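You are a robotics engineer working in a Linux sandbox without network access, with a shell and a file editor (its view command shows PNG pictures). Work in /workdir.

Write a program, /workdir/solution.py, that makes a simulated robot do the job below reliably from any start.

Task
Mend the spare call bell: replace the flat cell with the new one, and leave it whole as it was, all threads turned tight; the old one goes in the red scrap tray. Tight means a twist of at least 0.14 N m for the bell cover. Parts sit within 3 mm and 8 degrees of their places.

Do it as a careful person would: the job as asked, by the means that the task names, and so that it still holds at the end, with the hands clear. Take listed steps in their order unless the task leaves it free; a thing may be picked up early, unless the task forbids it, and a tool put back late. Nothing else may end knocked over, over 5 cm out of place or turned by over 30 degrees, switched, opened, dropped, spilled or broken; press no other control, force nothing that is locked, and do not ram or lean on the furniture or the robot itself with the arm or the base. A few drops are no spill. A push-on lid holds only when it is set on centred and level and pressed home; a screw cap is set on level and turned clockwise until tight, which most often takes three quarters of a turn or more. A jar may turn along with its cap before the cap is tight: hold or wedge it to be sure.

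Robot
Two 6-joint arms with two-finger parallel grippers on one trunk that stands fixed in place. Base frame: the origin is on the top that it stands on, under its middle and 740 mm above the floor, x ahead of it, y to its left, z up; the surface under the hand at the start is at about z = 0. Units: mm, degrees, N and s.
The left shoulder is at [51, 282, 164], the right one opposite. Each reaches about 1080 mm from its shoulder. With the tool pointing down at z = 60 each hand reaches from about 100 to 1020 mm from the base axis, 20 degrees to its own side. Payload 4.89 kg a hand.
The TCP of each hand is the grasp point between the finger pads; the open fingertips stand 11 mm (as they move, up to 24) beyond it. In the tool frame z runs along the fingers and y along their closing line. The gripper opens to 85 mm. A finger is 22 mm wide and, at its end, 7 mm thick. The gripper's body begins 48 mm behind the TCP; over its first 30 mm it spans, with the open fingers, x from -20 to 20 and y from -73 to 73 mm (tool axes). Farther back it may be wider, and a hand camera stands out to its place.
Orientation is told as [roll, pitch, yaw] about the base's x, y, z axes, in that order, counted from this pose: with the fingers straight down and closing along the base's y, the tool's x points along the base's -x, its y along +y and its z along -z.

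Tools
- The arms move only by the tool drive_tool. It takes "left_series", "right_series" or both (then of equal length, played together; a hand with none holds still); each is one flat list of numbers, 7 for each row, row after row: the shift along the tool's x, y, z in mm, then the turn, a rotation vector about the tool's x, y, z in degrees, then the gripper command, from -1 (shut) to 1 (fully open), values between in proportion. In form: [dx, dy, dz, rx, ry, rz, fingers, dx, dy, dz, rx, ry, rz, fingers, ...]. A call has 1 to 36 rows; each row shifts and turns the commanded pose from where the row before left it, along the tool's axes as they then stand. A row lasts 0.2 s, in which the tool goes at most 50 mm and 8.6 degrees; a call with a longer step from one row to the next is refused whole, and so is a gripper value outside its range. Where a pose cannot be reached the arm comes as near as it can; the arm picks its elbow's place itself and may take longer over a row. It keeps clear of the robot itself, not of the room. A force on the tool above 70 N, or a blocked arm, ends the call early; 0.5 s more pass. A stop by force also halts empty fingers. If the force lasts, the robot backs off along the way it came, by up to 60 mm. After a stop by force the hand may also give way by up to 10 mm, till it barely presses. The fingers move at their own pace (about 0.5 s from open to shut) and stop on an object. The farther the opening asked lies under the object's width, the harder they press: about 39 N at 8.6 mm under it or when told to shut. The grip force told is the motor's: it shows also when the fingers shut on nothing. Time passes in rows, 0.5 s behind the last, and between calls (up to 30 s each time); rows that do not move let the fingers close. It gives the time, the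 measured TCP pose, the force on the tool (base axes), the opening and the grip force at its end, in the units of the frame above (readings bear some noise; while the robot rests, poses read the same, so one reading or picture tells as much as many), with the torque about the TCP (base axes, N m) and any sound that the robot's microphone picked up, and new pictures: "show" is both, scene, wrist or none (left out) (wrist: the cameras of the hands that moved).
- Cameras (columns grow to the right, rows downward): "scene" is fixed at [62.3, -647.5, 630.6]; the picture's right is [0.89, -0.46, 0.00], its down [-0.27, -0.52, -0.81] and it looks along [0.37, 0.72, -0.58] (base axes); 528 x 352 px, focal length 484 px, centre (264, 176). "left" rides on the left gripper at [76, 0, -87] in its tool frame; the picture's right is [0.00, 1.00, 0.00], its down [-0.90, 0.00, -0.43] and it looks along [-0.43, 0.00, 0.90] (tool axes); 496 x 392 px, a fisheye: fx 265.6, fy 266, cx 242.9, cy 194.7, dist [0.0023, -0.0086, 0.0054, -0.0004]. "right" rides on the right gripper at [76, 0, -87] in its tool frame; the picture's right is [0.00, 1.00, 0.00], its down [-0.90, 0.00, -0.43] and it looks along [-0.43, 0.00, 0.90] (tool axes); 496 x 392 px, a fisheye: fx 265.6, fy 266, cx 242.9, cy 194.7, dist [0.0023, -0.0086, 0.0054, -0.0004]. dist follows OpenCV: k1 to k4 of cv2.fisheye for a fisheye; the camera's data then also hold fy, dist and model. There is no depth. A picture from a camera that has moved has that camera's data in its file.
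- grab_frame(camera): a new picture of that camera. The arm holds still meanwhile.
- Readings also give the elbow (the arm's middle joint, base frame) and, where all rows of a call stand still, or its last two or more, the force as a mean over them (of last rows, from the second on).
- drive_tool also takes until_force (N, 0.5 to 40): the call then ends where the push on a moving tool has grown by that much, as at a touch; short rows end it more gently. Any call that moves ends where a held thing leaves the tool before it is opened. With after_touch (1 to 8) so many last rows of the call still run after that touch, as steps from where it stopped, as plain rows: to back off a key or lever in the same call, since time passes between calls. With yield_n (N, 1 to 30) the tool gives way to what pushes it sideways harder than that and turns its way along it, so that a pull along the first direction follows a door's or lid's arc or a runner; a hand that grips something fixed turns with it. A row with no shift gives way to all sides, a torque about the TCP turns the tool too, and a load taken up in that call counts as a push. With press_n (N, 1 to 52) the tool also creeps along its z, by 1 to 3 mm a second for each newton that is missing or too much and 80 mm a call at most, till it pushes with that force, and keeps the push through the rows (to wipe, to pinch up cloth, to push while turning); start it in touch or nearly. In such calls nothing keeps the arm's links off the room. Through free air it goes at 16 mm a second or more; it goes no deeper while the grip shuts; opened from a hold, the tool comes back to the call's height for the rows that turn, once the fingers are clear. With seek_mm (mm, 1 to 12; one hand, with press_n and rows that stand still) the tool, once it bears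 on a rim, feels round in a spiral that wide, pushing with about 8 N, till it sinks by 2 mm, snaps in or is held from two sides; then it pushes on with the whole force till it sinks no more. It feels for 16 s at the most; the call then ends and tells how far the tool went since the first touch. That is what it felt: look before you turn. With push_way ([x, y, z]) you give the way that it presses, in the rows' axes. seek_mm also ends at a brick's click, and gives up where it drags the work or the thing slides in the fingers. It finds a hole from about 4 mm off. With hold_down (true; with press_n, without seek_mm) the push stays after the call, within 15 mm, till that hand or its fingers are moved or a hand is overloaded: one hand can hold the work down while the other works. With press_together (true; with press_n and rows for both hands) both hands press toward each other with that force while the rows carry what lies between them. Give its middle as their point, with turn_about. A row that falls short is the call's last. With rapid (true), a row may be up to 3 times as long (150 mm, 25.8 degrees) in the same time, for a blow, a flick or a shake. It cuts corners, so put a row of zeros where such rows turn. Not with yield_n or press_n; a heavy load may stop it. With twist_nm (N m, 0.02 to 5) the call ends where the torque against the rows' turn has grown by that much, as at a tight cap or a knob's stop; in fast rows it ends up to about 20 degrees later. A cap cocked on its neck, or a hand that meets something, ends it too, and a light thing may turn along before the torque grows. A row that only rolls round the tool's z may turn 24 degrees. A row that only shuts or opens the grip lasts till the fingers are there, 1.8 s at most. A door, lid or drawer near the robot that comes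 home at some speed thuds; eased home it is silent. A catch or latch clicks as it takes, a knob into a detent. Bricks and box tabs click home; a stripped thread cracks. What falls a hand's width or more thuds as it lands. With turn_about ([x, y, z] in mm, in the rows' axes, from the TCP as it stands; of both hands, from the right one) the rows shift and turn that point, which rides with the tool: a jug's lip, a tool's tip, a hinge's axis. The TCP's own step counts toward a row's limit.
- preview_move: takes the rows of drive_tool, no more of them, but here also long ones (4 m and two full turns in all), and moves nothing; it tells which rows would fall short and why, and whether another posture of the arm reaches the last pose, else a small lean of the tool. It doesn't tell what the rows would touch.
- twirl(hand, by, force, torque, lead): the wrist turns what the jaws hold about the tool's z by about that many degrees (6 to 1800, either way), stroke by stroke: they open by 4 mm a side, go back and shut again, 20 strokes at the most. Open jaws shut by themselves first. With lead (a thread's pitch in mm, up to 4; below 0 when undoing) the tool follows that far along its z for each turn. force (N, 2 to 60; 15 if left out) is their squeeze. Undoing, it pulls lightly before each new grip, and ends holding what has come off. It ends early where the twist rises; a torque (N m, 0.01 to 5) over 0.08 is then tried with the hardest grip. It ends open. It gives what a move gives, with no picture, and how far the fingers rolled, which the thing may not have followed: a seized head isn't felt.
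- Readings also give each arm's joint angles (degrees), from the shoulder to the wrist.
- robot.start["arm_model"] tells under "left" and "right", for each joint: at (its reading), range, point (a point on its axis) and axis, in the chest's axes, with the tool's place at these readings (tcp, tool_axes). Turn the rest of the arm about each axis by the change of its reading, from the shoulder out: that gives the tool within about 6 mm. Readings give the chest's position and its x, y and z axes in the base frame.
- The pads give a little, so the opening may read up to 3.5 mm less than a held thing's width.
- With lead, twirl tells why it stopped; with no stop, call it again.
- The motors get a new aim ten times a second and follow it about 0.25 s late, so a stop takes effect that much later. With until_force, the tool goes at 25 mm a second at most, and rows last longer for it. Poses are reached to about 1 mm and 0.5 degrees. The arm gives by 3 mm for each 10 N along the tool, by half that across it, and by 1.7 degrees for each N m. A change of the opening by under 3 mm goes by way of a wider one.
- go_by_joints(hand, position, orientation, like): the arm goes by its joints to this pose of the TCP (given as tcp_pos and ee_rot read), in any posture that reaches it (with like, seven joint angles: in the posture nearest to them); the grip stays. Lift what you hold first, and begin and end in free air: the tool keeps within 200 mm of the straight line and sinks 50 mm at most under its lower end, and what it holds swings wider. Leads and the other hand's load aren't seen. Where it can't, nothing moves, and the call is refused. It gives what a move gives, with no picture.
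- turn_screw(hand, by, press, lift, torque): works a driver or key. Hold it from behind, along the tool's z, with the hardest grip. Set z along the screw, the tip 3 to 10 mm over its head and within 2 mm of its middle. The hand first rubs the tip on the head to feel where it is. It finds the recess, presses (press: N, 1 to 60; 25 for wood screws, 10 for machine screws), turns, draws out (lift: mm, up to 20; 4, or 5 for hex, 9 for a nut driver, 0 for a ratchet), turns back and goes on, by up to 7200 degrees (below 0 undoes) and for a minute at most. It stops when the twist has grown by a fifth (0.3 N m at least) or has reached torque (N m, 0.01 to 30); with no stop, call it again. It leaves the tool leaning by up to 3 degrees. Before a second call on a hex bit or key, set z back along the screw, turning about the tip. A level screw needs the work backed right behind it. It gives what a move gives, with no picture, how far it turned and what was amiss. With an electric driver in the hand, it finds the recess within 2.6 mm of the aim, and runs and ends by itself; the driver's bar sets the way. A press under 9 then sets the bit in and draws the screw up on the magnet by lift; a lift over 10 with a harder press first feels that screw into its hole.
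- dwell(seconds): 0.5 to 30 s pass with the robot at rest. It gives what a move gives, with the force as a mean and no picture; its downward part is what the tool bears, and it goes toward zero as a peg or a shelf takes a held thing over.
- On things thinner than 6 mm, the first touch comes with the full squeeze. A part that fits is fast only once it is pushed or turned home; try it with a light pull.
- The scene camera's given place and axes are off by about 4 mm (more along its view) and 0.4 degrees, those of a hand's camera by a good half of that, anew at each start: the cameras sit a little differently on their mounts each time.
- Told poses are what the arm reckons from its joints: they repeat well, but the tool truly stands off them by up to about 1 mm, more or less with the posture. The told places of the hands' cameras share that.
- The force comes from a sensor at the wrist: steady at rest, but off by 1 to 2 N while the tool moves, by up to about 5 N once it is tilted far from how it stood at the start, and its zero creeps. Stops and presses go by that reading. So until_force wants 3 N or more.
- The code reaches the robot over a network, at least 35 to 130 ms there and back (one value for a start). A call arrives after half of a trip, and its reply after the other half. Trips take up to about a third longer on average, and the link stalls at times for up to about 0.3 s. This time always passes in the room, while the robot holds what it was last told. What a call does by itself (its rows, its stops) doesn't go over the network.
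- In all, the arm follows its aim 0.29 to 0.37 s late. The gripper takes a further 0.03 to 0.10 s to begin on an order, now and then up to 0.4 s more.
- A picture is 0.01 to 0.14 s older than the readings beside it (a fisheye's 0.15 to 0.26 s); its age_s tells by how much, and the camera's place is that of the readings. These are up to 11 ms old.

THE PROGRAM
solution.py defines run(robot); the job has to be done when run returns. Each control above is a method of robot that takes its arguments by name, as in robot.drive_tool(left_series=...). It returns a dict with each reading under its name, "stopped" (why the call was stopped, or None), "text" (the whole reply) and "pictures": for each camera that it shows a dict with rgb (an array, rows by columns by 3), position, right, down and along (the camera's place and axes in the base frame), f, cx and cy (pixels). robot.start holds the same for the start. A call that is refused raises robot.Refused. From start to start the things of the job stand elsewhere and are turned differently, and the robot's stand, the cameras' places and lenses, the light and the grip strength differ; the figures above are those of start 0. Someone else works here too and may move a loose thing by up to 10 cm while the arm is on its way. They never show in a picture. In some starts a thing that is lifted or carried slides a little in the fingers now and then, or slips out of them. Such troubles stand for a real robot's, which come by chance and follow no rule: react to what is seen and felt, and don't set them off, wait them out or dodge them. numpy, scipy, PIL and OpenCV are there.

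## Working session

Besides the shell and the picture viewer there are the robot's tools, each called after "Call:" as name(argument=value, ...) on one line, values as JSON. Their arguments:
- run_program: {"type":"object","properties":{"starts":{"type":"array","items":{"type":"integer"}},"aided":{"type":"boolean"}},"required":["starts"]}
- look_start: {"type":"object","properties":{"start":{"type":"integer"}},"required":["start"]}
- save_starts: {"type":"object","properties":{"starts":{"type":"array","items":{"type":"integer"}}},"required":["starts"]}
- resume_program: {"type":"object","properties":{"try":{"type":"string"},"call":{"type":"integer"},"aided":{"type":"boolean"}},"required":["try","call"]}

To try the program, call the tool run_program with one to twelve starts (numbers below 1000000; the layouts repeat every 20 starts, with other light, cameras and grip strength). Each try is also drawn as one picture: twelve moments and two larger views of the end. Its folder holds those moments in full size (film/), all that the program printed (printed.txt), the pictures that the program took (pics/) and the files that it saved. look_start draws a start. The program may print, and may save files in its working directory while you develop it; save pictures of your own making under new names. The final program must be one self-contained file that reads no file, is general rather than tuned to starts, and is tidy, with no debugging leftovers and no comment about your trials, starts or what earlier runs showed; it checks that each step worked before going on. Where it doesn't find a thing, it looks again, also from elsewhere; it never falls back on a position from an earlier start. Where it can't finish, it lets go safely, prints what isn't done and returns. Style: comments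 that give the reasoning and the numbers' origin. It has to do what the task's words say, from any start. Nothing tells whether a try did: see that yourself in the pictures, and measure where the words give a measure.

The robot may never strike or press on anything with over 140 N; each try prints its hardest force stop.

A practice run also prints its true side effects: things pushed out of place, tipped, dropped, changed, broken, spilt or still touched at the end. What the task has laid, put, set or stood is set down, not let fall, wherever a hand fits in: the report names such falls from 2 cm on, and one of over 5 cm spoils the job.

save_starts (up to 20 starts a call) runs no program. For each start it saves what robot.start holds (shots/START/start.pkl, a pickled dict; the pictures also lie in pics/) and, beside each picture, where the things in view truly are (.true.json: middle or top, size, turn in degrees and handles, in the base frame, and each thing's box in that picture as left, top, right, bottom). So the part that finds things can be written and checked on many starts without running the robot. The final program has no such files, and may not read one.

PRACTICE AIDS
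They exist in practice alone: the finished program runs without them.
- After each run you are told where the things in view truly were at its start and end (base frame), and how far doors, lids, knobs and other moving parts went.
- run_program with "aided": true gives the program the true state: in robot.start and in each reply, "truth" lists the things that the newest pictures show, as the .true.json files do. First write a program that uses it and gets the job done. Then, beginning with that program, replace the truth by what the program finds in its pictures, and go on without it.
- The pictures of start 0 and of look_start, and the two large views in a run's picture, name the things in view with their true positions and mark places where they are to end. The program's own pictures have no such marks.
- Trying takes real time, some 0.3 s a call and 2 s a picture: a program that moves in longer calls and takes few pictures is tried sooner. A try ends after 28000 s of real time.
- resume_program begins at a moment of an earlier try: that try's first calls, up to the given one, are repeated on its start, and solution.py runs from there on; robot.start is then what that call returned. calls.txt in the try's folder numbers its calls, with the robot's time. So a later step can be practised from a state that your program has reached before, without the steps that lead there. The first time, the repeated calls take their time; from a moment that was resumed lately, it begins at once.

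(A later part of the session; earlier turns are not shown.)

View /workdir/m1.png

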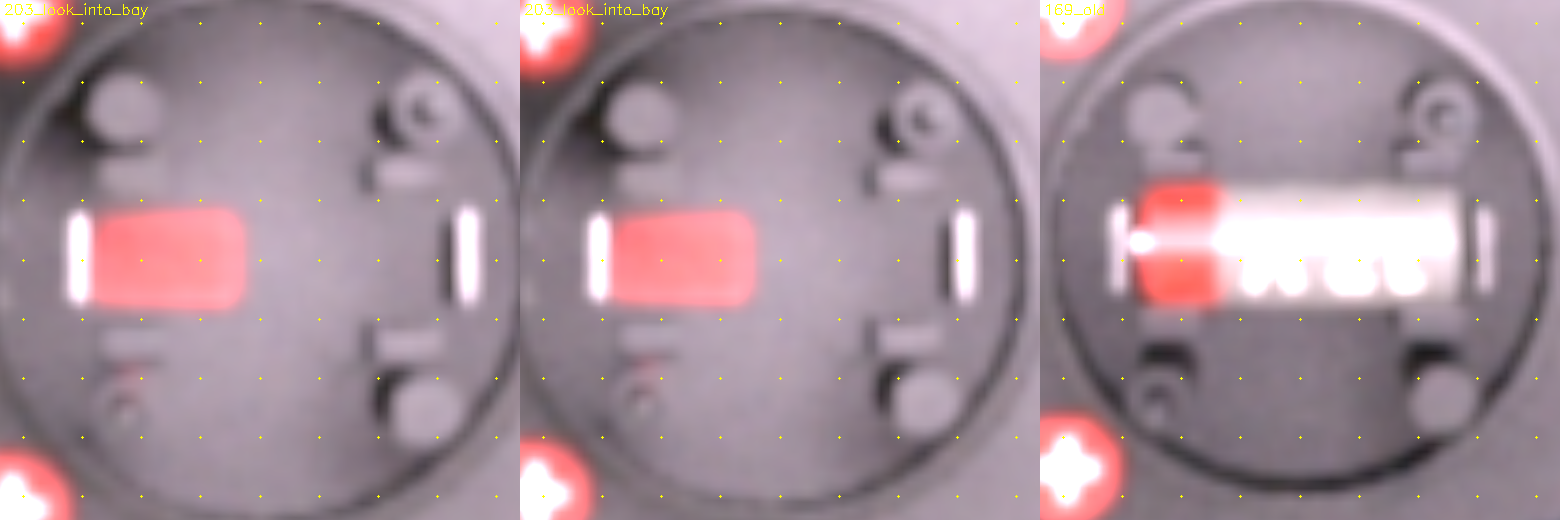

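```bash
cd /workdir && sed -n 1,420p dev/main.py
```

```text
"""Replace the cell of the call bell.

The bell stands loosely in a blue nest. From the bottom up it is a black foot with the cell in
a clip, a switch board on two pins, a key, and a cover that screws onto the foot. The program
lays the new cell ready, takes the three upper parts off, pulls the old cell and lays it in
the red tray, clips the new one in, and builds the bell up again.

Each step looks at how things stand, acts if they are not yet as they should be, and looks
again. So the same code checks the work and mends a slip or follows a thing that was moved.

Units are mm, degrees and N, in the base frame. The sizes and colours of the things were
measured in hand-camera pictures, their heights by touch; the robot's figures are from its
description.
"""
import re
from functools import lru_cache
from itertools import product
from typing import NamedTuple

import cv2
import numpy as np
from scipy.optimize import least_squares
from scipy.spatial.transform import Rotation

UP = np.array([0.0, 0.0, 1.0])


class Mishap(Exception):
    """An action did not work out; the step may look again and have another go."""


# ------------------------------------------------------------------------------ geometry

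def heading(yaw):
    return np.array([np.cos(np.radians(yaw)), np.sin(np.radians(yaw)), 0.0])


def wrap(angle, middle=0.0, period=360.0):
    """The angle plus that number of periods which brings it nearest to middle."""
    return (angle - middle + period / 2) % period - period / 2 + middle


def at(point, z):
    return np.array([point[0], point[1], z], float)


def apart(a, b):
    """Distance seen from above."""
    return np.linalg.norm((np.asarray(a) - b)[..., :2], axis=-1)


def grid(centre, yaw, count, step):
    """A level square of points, count steps to each side of centre."""
    offsets = np.arange(-count, count + 1) * step
    return (centre + offsets[:, None, None] * heading(yaw)
            + offsets[None, :, None] * heading(yaw + 90))


def attitude(yaw, lean, roll=0.0):
    """The tool's axes as columns. With a lean above 0 the tips swing to the camera's side."""
    turn = Rotation.from_euler('xyz', [roll, lean, yaw], degrees=True)
    return turn.as_matrix() @ np.diag([-1.0, 1.0, -1.0])


def tip_depth(opening):
    """How far the fingertips stand beyond the TCP; they move on an arc, from 24 to 11 mm."""
    return np.interp(opening, [0, 20, 45, 57, 65, 85], [24.5, 24.5, 22.1, 19.8, 17.8, 11.1])


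class Pose(NamedTuple):
    point: np.ndarray
    yaw: float = 0.0
    lean: float = 0.0

    @property
    def axes(self):
        return attitude(self.yaw, self.lean)

    def shifted(self, shift):
        return self._replace(point=self.point + shift)

    def raised(self, height):
        return self.shifted(height * UP)


def tip_offset(yaw, lean, opening=10):
    """From the TCP to the fingers' lowest point: leaning, a corner of the 22 mm wide tips."""
    side = np.sign(lean) if abs(lean) > 5 else 0
    return attitude(yaw, lean) @ [-11.0 * side, 0.0, tip_depth(opening)]


def tips_at(point, yaw, lean, opening=10):
    return Pose(point - tip_offset(yaw, lean, opening), yaw, lean)


def gripper_outline(pose, opening):
    """Points just outside the fingertips, links, body and camera, to test for room."""
    tip, half = tip_depth(opening), opening / 2
    corners = [(13, half + 1, tip), (0, half + 5, tip), (13, half + 9, tip), (15, half + 16, 0),
               (18, 62, -28), (25, 78, -48), (25, 78, -78), (45, 45, -125)]
    points = [(i * x, j * y, z) for x, y, z in corners for i in (-1, 1) for j in (-1, 1)]
    points += product((70, 105), (-28, 28), (-65, -105))
    return pose.point + np.array(points, float) @ pose.axes.T


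# ------------------------------------------------------------------------------ seeing

# Colours are given as shares of the table's, which takes out brightness and colour cast.
GREY, BLACK, STEEL = (1, 1, 1), (0.35, 0.3, 0.35), (1.15, 1, 1.15)
RED, BLUE, GREEN, YELLOW = (1.3, 0.4, 0.4), (0.6, 0.65, 1.2), (0.3, 0.65, 0.45), (1.4, 1, 0.7)
TRAY_RED = (0.95, 0.35, 0.35)


def box(length, width, colour, x=0, y=0):
    return x, y, length / 2, width / 2, colour


def disc(radius, colour, x=0, y=0):
    return x, y, radius, None, colour


class Pattern(NamedTuple):
    """A thing's look from above: shapes painted in order; the colour None means 'anything'."""
    height: float      # of the painted plane over the thing's underside
    symmetry: float    # the turn after which it looks the same, 0 if round
    detail: float      # search step, fine enough for its smallest telling mark
    light: float       # weight of brightness beside hue; 0 makes it blind to shadows
    sure: float        # score that a true match in a close look exceeds
    shapes: tuple

    def features(self, colour):
        red, green, blue = np.moveaxis(colour, -1, 0)
        brightness = self.light * (red + green + blue) / 3
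        return np.dstack([brightness, red - green, blue - green]).astype(np.float32)

    @lru_cache(None)
    def drawn(self, step):
        """The weighted zero-mean template, its weights and its variance."""
        size = max(max(abs(x), abs(y)) + max(a, b or 0) for x, y, a, b, _ in self.shapes)
        u, v, _ = np.moveaxis(grid(np.zeros(3), 0, int(size / step) + 1, step), -1, 0)
        paint = np.zeros(u.shape + (4,))
        for x, y, a, b, colour in self.shapes:
            if b is None:
                inside = a - np.hypot(u - x, v - y)
            else:
                inside = np.minimum(a - abs(u - x), b - abs(v - y))
            share = np.clip(inside / step + 0.5, 0, 1)[..., None]
            paint += share * (([*colour, 1] if colour else 0) - paint)
        weight = (paint[..., 3] / paint[..., 3].sum()).astype(np.float32)
        template = self.features(paint[..., :3] / np.maximum(paint[..., 3:], 1e-6))
        template -= np.tensordot(weight, template, 2)
        weighted = template * weight[..., None]
        return weighted, weight, float((weighted * template).sum())


NEST = Pattern(16, 90, 3, 0, 0.5, (box(120, 120, GREY), box(96, 96, BLUE), box(56, 56, GREY)))
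# The foot is told by its two red plus marks; its yaw points to them.
FOOT = Pattern(20, 360, 1.5, 0, 0.6, (
    *(disc(6.5, BLACK, x, y) for x in (-21, 21) for y in (-21, 21)),
    *(disc(5, RED, 21, y) for y in (-21, 21))))
# In the tray the old cell's red end vanishes, and only its grey body shows.
CELL_IN_TRAY = Pattern(5, 180, 1.5, 0.3, 0.58, (box(30, 20, TRAY_RED), box(20, 10, STEEL)))


def cell_pattern(body):
    """A cell's yaw points to its red plus end."""
    return Pattern(5, 360, 1.5, 0, 0.66,
                   (box(38, 20, GREY), box(27.5, 10, body), box(7, 10, RED, 10.25)))


class Thing(NamedTuple):
    """Something loose that has to be found, and how it is handled."""
    name: str
    pattern: Pattern
    tall: float = 0
    seat: float = 0      # height of its underside in the bell
    grip: float = 0      # TCP over its underside, so that the tips stay 2 to 5 mm above that
    width: float = 0     # across the grip
    opening: float = 0   # of the fingers on their way to it
    room: float = 0      # radius of bare table for it and the open fingers


COVER = Thing('cover', Pattern(28, 0, 1.5, 1, 0.62, (
    disc(21.5, (0.8, 0.8, 0.8)), disc(19.2, (1.4, 1.3, 1.4)), disc(14.3, BLACK), disc(10, None))),
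    tall=28, seat=20, grip=23, width=57, opening=75, room=48)
KEY = Thing('key', Pattern(14, 0, 1, 0.5, 0.62, (
    disc(12.5, BLACK), disc(8.5, YELLOW), disc(6.7, BLACK))),
    tall=14, seat=42, grip=28.7, width=29, opening=45, room=33)
# The board is held by its switch block, which stands too high to belong to the pattern.
BOARD = Thing('switch board', Pattern(1.6, 180, 1, 0, 0.55, (
    box(40, 40, GREY), box(32, 32, GREEN), box(16, 16, None),
    *(disc(2, GREY, 12 * s, 12 * s) for s in (-1, 1)),
    *(box(5, 7, GREY, 11.5 * s, -8 * s) for s in (-1, 1)),
    *(box(11, 2, (1, 0.85, 0.45), 0, 12 * s) for s in (-1, 1)))),
    tall=15, seat=32, grip=28.5, width=12, opening=24, room=30)
NEW_CELL = Thing('new cell', cell_pattern(BLUE),
                 tall=10, seat=19.5, width=10, opening=22, room=32)
OLD_CELL = NEW_CELL._replace(name='old cell', pattern=cell_pattern(STEEL))
TRAY = Thing('tray', Pattern(20, 180, 4, 0, 0.62, (box(124, 104, GREY), box(100, 80, TRAY_RED))),
             tall=30)


class Match(NamedTuple):
    score: float
    place: np.ndarray   # the middle of the underside
    yaw: float


def best(matches):
    return max(matches, key=lambda match: match.score)


class View:
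    """A hand camera's picture, with the means to find things in it."""

    def __init__(self, picture, opening, mount):
        self.picture = picture
        self.correct(mount)
        rgb = cv2.GaussianBlur(picture['rgb'].astype(np.float32), (0, 0), 0.6)
        # The gripper fills the picture from row 214 down, but for the gap between the
        # fingers; the corners lie outside the lens's circle.
        rows, columns = np.indices(rgb.shape[:2])
        across, down = columns - picture['cx'], rows - picture['cy']
        gap = (np.abs(across) < 0.9 * opening - 2) & (rows < 330)
        clear = ((rows < 214) | gap) & (np.hypot(across, down) < 280)
        # The table is the commonest colour near grey-green: close in on that hue.
        smooth = cv2.blur(rgb, (5, 5)) + 1
        hue, table = np.log(smooth[..., ::2] / smooth[..., 1:2]), np.array([-0.11, -0.19])
        for reach in (0.13, 0.07, 0.05):
            off = np.where(clear, np.linalg.norm(hue - table, axis=-1), np.inf)
            near = off <= max(reach, off.min())
            table = np.median(hue[near], axis=0)
        level = np.median(smooth[near, 1])
        self.colour = (rgb / level / np.exp([table[0], 0, table[1]])).astype(np.float32)
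        # Paper and steel, the nearest other hues, lie twice this far off.
        self.bare = ((off < 0.085) & (smooth[..., 1] > 0.4 * level)).astype(np.float32)

    def correct(self, mount):
        """Apply the camera's error on its mount: a shift and a turn in its own axes."""
        told = np.array([self.picture[name] for name in ('right', 'down', 'along')], float)
        self.position = np.array(self.picture['position'], float) + mount[:3] @ told
        self.axes = Rotation.from_rotvec(mount[3:], degrees=True).as_matrix() @ told

    def pixel(self, points):
        """OpenCV's fisheye model."""
        lens = self.picture
        x, y, z = np.moveaxis((points - self.position) @ self.axes.T, -1, 0)
        radius = np.hypot(x, y) + 1e-9
        angle = np.arctan2(radius, z)
        scale = angle * np.polyval([*lens['dist'][::-1], 1], angle ** 2) / radius
        return np.stack([lens['cx'] + lens['f'] * x * scale,
                         lens['cy'] + lens['fy'] * y * scale], axis=-1)

    def sample(self, image, points):
        return cv2.remap(image, self.pixel(points).astype(np.float32), None, cv2.INTER_LINEAR)

    def shows_free(self, points):
        """A point is empty if the camera sees bare table through it."""
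        return self.sample(self.bare, points) > 0.5

    def match(self, pattern, centre, yaw, reach, step, on_table=False):
        """The best normalised correlation at one yaw, on the picture laid flat."""
        def weigh(values, weights):
            return cv2.matchTemplate(np.ascontiguousarray(values), weights, cv2.TM_CCORR)

        template, weight, variance = pattern.drawn(step)
        margin = int(np.ceil(reach / step))
        plane = grid(centre + pattern.height * UP, yaw, len(weight) // 2 + margin, step)
        image = pattern.features(self.sample(self.colour, plane))
        spread = weigh((image ** 2).sum(-1), weight)
        spread -= sum(weigh(image[..., k], weight) ** 2 for k in range(3))
        # The added twentieth keeps faint likenesses in plain areas from scoring.
        scores = weigh(image, template) / np.sqrt(variance * (abs(spread) + 0.05 * variance))
        places = grid(centre, yaw, margin, step)
        if on_table:  # The leaflet shows the same things in print, but not amid bare table.
            scores *= cv2.blur(self.sample(self.bare, places), (round(90 / step),) * 2) > 0.35
        index = np.unravel_index(np.argmax(scores), scores.shape)
        return Match(float(scores[index]), places[index], yaw)

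    def find(self, pattern, centre, reach, yaw=0.0, swing=180.0, on_table=False):
        """Search within reach of centre and within swing of yaw, from coarse to fine."""
        swing = min(swing, pattern.symmetry / 2)
        found, turn, step = Match(0.0, np.asarray(centre, float), yaw), 12.0, pattern.detail
        for _ in range(4):
            count = int(np.ceil(swing / turn))
            found = best(self.match(pattern, found.place, found.yaw + k * turn, reach, step,
                                    on_table) for k in range(-count, count + 1))
            swing, turn = min(swing, turn * 2 / 3), turn / 3
            reach, step, on_table = 1.5 * step, step / 2, False
        return found


def calibrate(views, guess):
    """The camera's error on its mount, and the bell's axis, from views of the key's ring.

    The board's holes and the cell's clip leave about 1 mm, less than the camera is off.
    Turning the hand over one mark brings that error out, as it turns along with the hand.
    """
    top = KEY.seat + KEY.pattern.height
    marks = [(view, view.find(KEY.pattern, at(guess, KEY.seat), 12)) for view in views]
    seen = [(view, view.pixel(at(mark.place, top))) for view, mark in marks if mark.score > 0.5]
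    if len(seen) < 6:
        raise Mishap('the key is not to be seen on the bell')

    def misses(unknown):
        # Each in its own spread: the told error of the mount, and 0.4 px for a mark.
        terms = [unknown[:3] / [2, 2, 4], unknown[3:6] / 0.25]
        for view, pixel in seen:
            view.correct(unknown[:6])
            terms.append((view.pixel(at(unknown[6:], top)) - pixel) / 0.4)
        return np.concatenate(terms)

    fit = least_squares(misses, np.r_[np.zeros(6), guess[:2]], loss='soft_l1', f_scale=2)
    if np.median(np.abs(fit.fun[6:])) > 2:
        raise Mishap('the views of the bell do not agree')
    for view in views:
        view.correct(fit.x[:6])
    return fit.x[:6], at(fit.x[6:], 0)


# ------------------------------------------------------------------------------ moving

class Rig:
    """The robot, its latest readings and its two hands."""

    def __init__(self, robot):
        self.robot, self.reply = robot, robot.start
        self.hands = Hand(self, 'left'), Hand(self, 'right')

    def call(self, name, **arguments):
        try:
            self.reply = getattr(self.robot, name)(**arguments)
        except self.robot.Refused as refusal:
            raise Mishap(f'{name} was refused: {refusal}')
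        return self.reply


class Hand:
    """One hand, moved by absolute poses; it keeps count of the pose that it last commanded."""

    def __init__(self, rig, side):
        self.rig, self.side = rig, side
        self.sign = 1 if side == 'right' else -1
        self.mount = np.zeros(6)
        self.opening = 85.0
        self.load = None        # the thing in the fingers,
        self.load_width = 0.0   # their gap when they took it,
        self.refuge = None      # and a pose in which it can be set down safely
        self.resync()

    def read(self, name):
        return self.rig.reply[f'{self.side}_{name}']

    @property
    def point(self):
        return np.array(self.read('tcp_pos'), float)

    @property
    def width(self):
        return self.read('gripper_width')

    @property
    def tips(self):
        return self.point + tip_offset(self.pose.yaw, self.pose.lean, self.width)

    def resync(self):
        """Take the measured pose for the commanded one, as the robot does after a stop."""
        roll, lean, yaw = self.read('ee_rot')
        joints = self.read('joint angles')
        # The first and last joints tell on which turn of its range the wrist stands.
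        self.pose = Pose(self.point, wrap(yaw, (joints[0] - joints[6]) * self.sign), lean)
        self.axes = attitude(yaw, lean, roll)

    def within_range(self, yaw):
        """The wrist turns from about -100 to 185 degrees (the left one: mirrored)."""
        return wrap(yaw, 42 * self.sign)

    def rows(self, poses, step, turn):
        rows, start, point, axes = [], self.pose, self.pose.point, self.axes
        for goal in poses:
            length = np.linalg.norm(goal.point - start.point)
            swing = np.hypot(goal.yaw - start.yaw, goal.lean - start.lean)
            count = int(np.ceil(max(1, length / step, swing / turn)))
            for k in range(1, count + 1):
                pose = Pose(*(a + (b - a) * k / count for a, b in zip(start, goal)))
                rotation = Rotation.from_matrix(axes.T @ pose.axes).as_rotvec(degrees=True)
                rows.append([*axes.T @ (pose.point - point), *rotation, self.opening / 42.5 - 1])
                point, axes = pose.point, pose.axes
            start = goal
        return np.round(rows, 4)

    def reaches(self, poses):
        series = self.rows(poses, step=2000, turn=60).ravel().tolist()
        try:
            reply = self.rig.robot.preview_move(**{f'{self.side}_series': series})
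        except self.rig.robot.Refused:
            return False
        return 'every row' in reply['text']

    def move(self, *poses, step=35.0, turn=7.5, **options):
        """Go through the poses; True if until_force ended the move at a touch."""
        # A still row at each bend keeps the lagging arm from cutting the corner.
        poses = [pose for pose in poses for _ in range(2)][:-1]
        rows = self.rows(poses, step, turn)
        for first in range(0, len(rows), 36):
            series = rows[first:first + 36].ravel().tolist()
            reply = self.rig.call('drive_tool', **{f'{self.side}_series': series}, **options)
            stop, short = reply['stopped'] or '', 'out of reach' in reply['text']
            lost = self.load and ('left the tool' in stop or self.width < self.load_width - 4)
            if not (stop or short or lost):
                continue
            for hand in self.rig.hands:
                hand.resync()
            if lost:
                raise Mishap(f'the {self.load.name} slipped from the fingers')
            if 'left the tool' in stop:  # Empty fingers only came clear of something.
                return self.move(poses[-1], step=step, turn=turn, **options)
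            if short or 'until_force' not in options:
                raise Mishap(f'the {self.side} hand could not go on: {stop or "out of reach"}')
            return True
```

```bash
cd /workdir && sed -n 420,780p dev/main.py
```

```text
            return True
        self.pose, self.axes = poses[-1], poses[-1].axes
        return False

    def lift(self, height, step=20.0):
        self.move(self.pose.raised(height), step=step)

    def settle(self, pose):
        """Go to the pose within 0.3 mm; friction in the joints leaves up to 1 mm at first."""
        self.move(pose, step=10)
        for _ in range(4):
            miss = pose.point - self.point
            if np.abs(miss).max() < 0.3:
                break
            self.move(self.pose.shifted(0.8 * miss))

    def touch(self, depth, force=4.0, step=2.0):
        """Feel down by up to depth. 4 N is just over the sensor's error in motion."""
        return self.move(self.pose.raised(-depth), step=step, until_force=force)

    def roll(self, yaw):
        """Turn the upright tool on the spot; such rows may be long, but must be pure."""
        self.move(self.pose._replace(lean=0.0))
        self.move(self.pose._replace(yaw=yaw), turn=16)

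    def grip(self, opening):
        self.opening = opening
        self.move(self.pose)

    def hold(self, thing, width, squeeze, refuge):
        """Shut to squeeze and make sure that something of that width is in the fingers."""
        self.grip(squeeze)
        if abs(self.width - width) > 3:
            raise Mishap(f'the fingers missed the {thing.name}')
        self.load, self.load_width, self.refuge = thing, self.width, refuge

    def release(self, opening):
        self.load = None
        self.grip(opening)

    def look(self):
        """A picture in free air, after a still row: pictures are up to 0.26 s old."""
        self.move(self.pose, show='wrist')
        self.resync()
        return View(self.rig.reply['pictures'][self.side], self.width, self.mount)


# ------------------------------------------------------------------------------ the job

HIGH = 380         # TCP height at which a hand passes over the 265 mm leaflet
OVERVIEW = 260     # TCP height from which the camera takes in the whole work area
HANG = 29          # the most that fingertips or a held thing hang under the TCP
BAY_LEAN = 45      # Only a corner of the fingertips fits between the posts beside the cell.
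THREAD_PITCH = 2   # The cover sits on two turns of thread.
TIGHT = 0.24       # N m: well over the 0.14 asked for, as the wrist reads it roughly


class Job:
    def __init__(self, robot):
        self.rig = Rig(robot)
        self.helper, self.worker = self.rig.hands
        self.bell = None        # the bell's axis on the table
        self.plus = None        # the yaw toward the bay's plus end
        self.views = []         # views from high up, which tell where tall things stand
        self.places = {}        # where each thing that is not held was last known to be
        self.spots = {}         # where on the table each part has its place
        self.seated = set()     # the things that were felt to go home in the bell
        self.tried = []         # grips on a cell that came to nothing

    def steps(self):
        """What is to be done; each step returns True once it sees that it is done."""
        return [
            ('find the bell', self.find_bell),
            ('lay the new cell ready', self.lay_cell_ready),
            ('take the cover off', lambda: self.take_off(COVER)),
            ('take the key off', lambda: self.take_off(KEY)),
            ('take the switch board off', lambda: self.take_off(BOARD)),
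            ('put the old cell in the tray', self.scrap_old_cell),
            ('fit the new cell', self.fit_new_cell),
            ('put the switch board back', lambda: self.put_on(BOARD)),
            ('put the key back', lambda: self.put_on(KEY)),
            ('screw the cover tight', self.screw_cover_on),
        ]

    def achieve(self, step):
        """Repeat a step till it is done: two rounds if all goes well, the rest for mishaps."""
        trouble = 'it did not come right'
        for _ in range(7):
            try:
                if step():
                    return
            except Mishap as mishap:
                trouble = mishap
                self.recover()
        raise Mishap(trouble)

    # ---- getting about

    def route(self, hand, goal):
        """A way to goal that is low, so that nothing can fall far, yet clear of everything.

        Long ways follow a lane between the robot's post and the leaflet behind the bell.
        """
        start = hand.pose
        turn = abs(goal.yaw - start.yaw) + abs(goal.lean - start.lean)
        short = apart(start.point, goal.point) < 70 and turn < 30
        ends = [pose.point if short else np.array([
            np.clip(pose.point[0], min(200, self.bell[0]), self.bell[0]), pose.point[1], 0])
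            for pose in (start, goal)]
        bends = [start.point, *ends, goal.point]
        path = np.concatenate([np.linspace(a, b, 30) for a, b in zip(bends, bends[1:])])
        # The bare foot's pins (36 mm) are higher than the tray and anything set aside.
        tops = [place[2] + thing.tall for thing, place in self.places.items()
                if apart(path, place).min() < 90]
        floor = max([36, *tops]) + 5 + HANG
        first, last = max(start.point[2], floor), max(goal.point[2], floor)
        poses = [start._replace(point=at(point, first)) for point in bends[:2]]
        poses += [goal._replace(point=at(point, last)) for point in bends[2:]] + [goal]
        return [pose for before, pose in zip([start] + poses, poses)
                if pose is goal or np.linalg.norm(pose.point - before.point) > 0.5
                or pose[1:] != before[1:]]

    def travel(self, hand, goal):
        hand.move(*self.route(hand, goal), step=25 if hand.load else 35)

    def park(self, hand):
        """Take a hand out to its own side, out of the other's way."""
        if hand.pose.point[2] < HIGH - 10 and self.bell is not None:
            self.travel(hand, Pose(at(self.bell, OVERVIEW) - [20, 0, 0]))
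        hand.move(hand.pose._replace(point=at(hand.pose.point, HIGH)),
                  Pose(np.array([380.0, -450 * hand.sign, HIGH])))

    def hand_over(self, old, new):
        self.park(old)
        new.move(Pose(at(self.bell, HIGH) - [20, 0, 0]))

    def crowding(self, pose, opening, fresh=None):
        """How many points of the gripper's outline are not known to be in empty space."""
        points = gripper_outline(pose, opening)[None]
        height = points[..., 2]
        # Low things come and go, so for them only a fresh view counts.
        free = (height > 35) & np.any([view.shows_free(points) for view in self.views], axis=0)
        free |= (height > 58) & (apart(points, self.bell) < 65)
        if fresh:
            free |= fresh.shows_free(points)
        return np.count_nonzero(~free)

    def choose(self, hand, options, opening, fresh=None):
        """The reachable pose with least cost plus crowding, from (cost, pose) pairs."""
        ranked = sorted(options, key=lambda o: o[0] + self.crowding(o[1], opening, fresh))
        for _, pose in ranked[:30]:
            if hand.reaches(self.route(hand, pose)):
                return pose
        raise Mishap(f'the {hand.side} hand cannot reach the place')

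    # ---- finding things

    def survey(self, hand, point, lean):
        hand.move(Pose(np.array([point[0], point[1] * hand.sign, HIGH], float), 0, lean))
        self.views.append(hand.look())
        return self.views[-1].find(NEST, np.array([330.0, 0, 0]), 350)

    def overview(self, yaw=0):
        self.travel(self.worker, Pose(at(self.bell, OVERVIEW) - [20, 0, 0], yaw))
        return self.worker.look()

    def find_bell(self):
        """Find the nest, pick the working hand, and calibrate its camera on the bell."""
        left, right = self.rig.hands
        self.views = []
        self.park(left)
        right.move(right.pose._replace(point=at(right.pose.point, HIGH)))
        # The leaning view looks back to the robot's own foot.
        stations = [((250, -60), 28), ((300, -20), 0)]
        nest = best([self.survey(right, *station) for station in stations])
        for point in ((450, -250), (450, 150)):
            if nest.score < NEST.sure:
                nest = self.survey(right, point, 0)
        if nest.score < NEST.sure:
            raise Mishap('the blue nest is not to be seen')
        self.bell = nest.place
        # The working hand leans out to its own side, which it can do only across the middle.
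        self.worker, self.helper = (right, left) if self.bell[1] > -10 else (left, right)
        if self.worker is left:
            self.park(right)
            for station in stations[::-1]:
                self.survey(left, *station)
        hand = self.worker
        self.places = {thing: at(self.bell, thing.seat) for thing in (COVER, KEY, BOARD, OLD_CELL)}

        high = [self.overview(yaw) for yaw in (-90, 0, 90)]
        close = []
        for height, ahead, yaws in ((115, 50, (90, 0, -90)), (85, 0, (-90, 0, 90))):
            for yaw in yaws:
                hand.move(Pose(at(self.bell, height) + ahead * heading(yaw), yaw))
                close.append(hand.look())
        hand.mount, self.bell = calibrate(high + close, self.bell)
        self.views += high + close
        # The plus marks peep out from under the cover on one of the nest's four sides.
        self.plus = max((nest.yaw + turn for turn in (0, 90, 180, 270)), key=lambda yaw: sum(
            view.match(FOOT, self.bell, yaw, 4, 1.0).score for view in close[:3]))
        for thing in (NEW_CELL, TRAY):
            self.places[thing] = best(self.scan(view, thing) for view in self.views[:-6]).place
        return True

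    def scan(self, view, thing):
        """The likeliest place of a thing anywhere around the bell."""
        return view.find(thing.pattern, self.bell, 330, on_table=thing is not TRAY)

    def resting(self, thing, point):
        """The point at the height of what lies under it: seat, nest frame, nest base, table."""
        out = max(abs((point - self.bell) @ heading(self.plus + turn)) for turn in (0, 90))
        return at(point, thing.seat if out < 20 else 20 if out < 40 else 12 if out < 48 else 0)

    def look_at(self, thing, place):
        """A close look, with the thing in the upper part of the picture, clear of the fingers."""
        hand = self.worker
        spot = np.array([50.0, 0, 70]) * (2 if thing is TRAY else 1)
        usual = hand.pose if hand.load else Pose(place)
        options = []
        for turn, lean in product(range(0, 360, 45), (0, 25, 45)):
            yaw = hand.within_range(turn)
            point = place + thing.pattern.height * UP - attitude(yaw, lean) @ spot
            cost = abs(yaw - usual.yaw) / 45 + abs(lean - usual.lean) / 15
            options.append((cost, Pose(at(point, max(point[2], 85)), yaw, lean)))
        self.travel(hand, self.choose(hand, options, hand.opening))
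        return hand.look()

    def guesses(self, thing):
        """Where to look: the last known place, then the likeliest ones in fresh overviews."""
        yield self.places[thing]
        views = [self.overview(yaw) for yaw in (0, -90, 90)]
        self.travel(self.worker, Pose(np.array([250, -60 * self.worker.sign, HIGH], float), 0, 28))
        views.append(self.worker.look())
        matches = sorted((self.scan(view, thing) for view in views), key=lambda m: -m.score)
        for i, match in enumerate(matches):
            if match.score > 0.45 and all(apart(match.place, m.place) > 20 for m in matches[:i]):
                yield match.place
        yield self.bell

    def recognise(self, view, thing, place, reach):
        match = view.find(thing.pattern, place, reach)
        if thing in (NEW_CELL, OLD_CELL):  # They differ only in the colour of their bodies.
            other = OLD_CELL if thing is NEW_CELL else NEW_CELL
            if view.find(other.pattern, match.place, 1.5, match.yaw, 0).score > match.score:
                return None
        return match if match.score > thing.pattern.sure else None

    def locate(self, thing):
        """Find a thing afresh, from right above it; gives the match and that view."""
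        for place in self.guesses(thing):
            for _ in range(3):
                place = self.resting(thing, place)
                view = self.look_at(thing, place)
                match = self.recognise(view, thing, place, 45)
                if not match:
                    break
                level = self.resting(thing, match.place)[2] == place[2]
                if apart(match.place, place) < 15 and level:
                    self.places[thing] = match.place
                    return match, view
                place = match.place
        raise Mishap(f'the {thing.name} is not to be found')

    def see_foot(self, view):
        """The foot has nearly 1 mm and 2 degrees of play in the nest."""
        foot = view.find(FOOT, self.bell, 4, self.plus, 8)
        if foot.score < FOOT.sure or apart(foot.place, self.bell) > 4:
            raise Mishap('the foot is not to be seen in its nest')
        return foot

    def free_spots(self, room):
        """Bare places of that radius on the robot's side of the bell, with their costs."""
        view = self.overview()
        points = grid(self.bell, 0, 60, 4.0)
        bare = cv2.medianBlur(view.shows_free(points).astype(np.uint8), 3)
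        spare = cv2.distanceTransform(bare, cv2.DIST_L2, 5) * 4.0 - room
        good = (spare >= 0) & (points[..., 0] < self.bell[0] + 10)
        if NEW_CELL in self.spots:  # The leaning fingers need more room than the cell.
            good &= apart(points, self.spots[NEW_CELL].point) > room + 20
        costs = (apart(points, self.bell) - 2 * np.minimum(spare, 10)) / 20
        spots = []
        for cost, point in sorted(zip(costs[good], points[good]), key=lambda spot: spot[0]):
            if len(spots) < 30 and all(apart(point, other) > 25 for _, other in spots):
                spots.append((cost, point))
        return spots, view

    # ---- taking and setting down

    def descend(self, hand, pose):
        """Bring the open fingers down round a thing; they stay over whatever they meet."""
        self.travel(hand, pose.raised(25))
        if hand.touch(25, step=4):
            hand.lift(1)
        else:
            hand.settle(pose)

    def take_part(self, part, match, view):
        """Grip a part from above. Gives its yaw against the hand's."""
        hand = self.worker
        first, turn = (match.yaw, 90) if part is BOARD else (0, 45)
        yaws = [hand.within_range(first + k) for k in range(0, 360, turn)]
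        options = [(abs(yaw) / 15, Pose(match.place + part.grip * UP, yaw)) for yaw in yaws]
        pose = self.choose(hand, options, part.opening, view)
        hand.grip(part.opening)
        self.descend(hand, pose)
        if match.place[2] == 0:
            self.spots[part] = pose
        self.hold_part(part)
        return match.yaw - pose.yaw

    def hold_part(self, part):
        # 6 mm under the width gives some 27 N: firm, and short of the full 39 N.
        self.worker.hold(part, part.width, part.width - 6, self.spots[part])
        self.seated.discard(part)
        del self.places[part]

    def set_down(self, hand, pose):
        """Lower what the hand holds till it bears, there or up to 8 mm off, and let go."""
        self.travel(hand, pose.raised(10))
        if not hand.touch(18):
            raise Mishap(f'nothing bears the {hand.load.name}')
        self.let_go(hand, hand.load_width + 10)

    def let_go(self, hand, opening):
        self.places[hand.load] = self.resting(hand.load, hand.tips)
        hand.release(opening)
        hand.lift(25)

    def recover(self):
        """After a mishap: set down what is still held, and get both hands into free air."""
        for hand in (self.helper, self.worker):
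            hand.resync()
            load = hand.load
            if load and hand.width > hand.load_width - 4:
                try:
                    self.set_down(hand, hand.refuge)
                except Mishap:
                    if hand.width > hand.load_width - 4:
                        hand.touch(hand.tips[2] + 5)
            if hand.load:
                self.let_go(hand, min(hand.width + 10, 85))
            elif hand.point[2] < 100:
                hand.grip(min(hand.width + 6, 85))
                hand.lift(25)
        if self.bell is not None and abs(self.helper.point[1]) < 440:
            self.park(self.worker)
            self.park(self.helper)
            self.hand_over(self.helper, self.worker)

    # ---- the three upper parts

    def take_off(self, part):
        match, view = self.locate(part)
        if match.place[2] == 0 and apart(match.place, self.bell) > 70:
            return True
        spots, fresh = self.free_spots(part.room)
        options = [(cost, Pose(at(point, part.grip))) for cost, point in spots]
        self.spots[part] = self.choose(self.worker, options, part.opening, fresh)
        match, view = self.locate(part)
        if part is COVER and apart(match.place, self.bell) < 4:
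```

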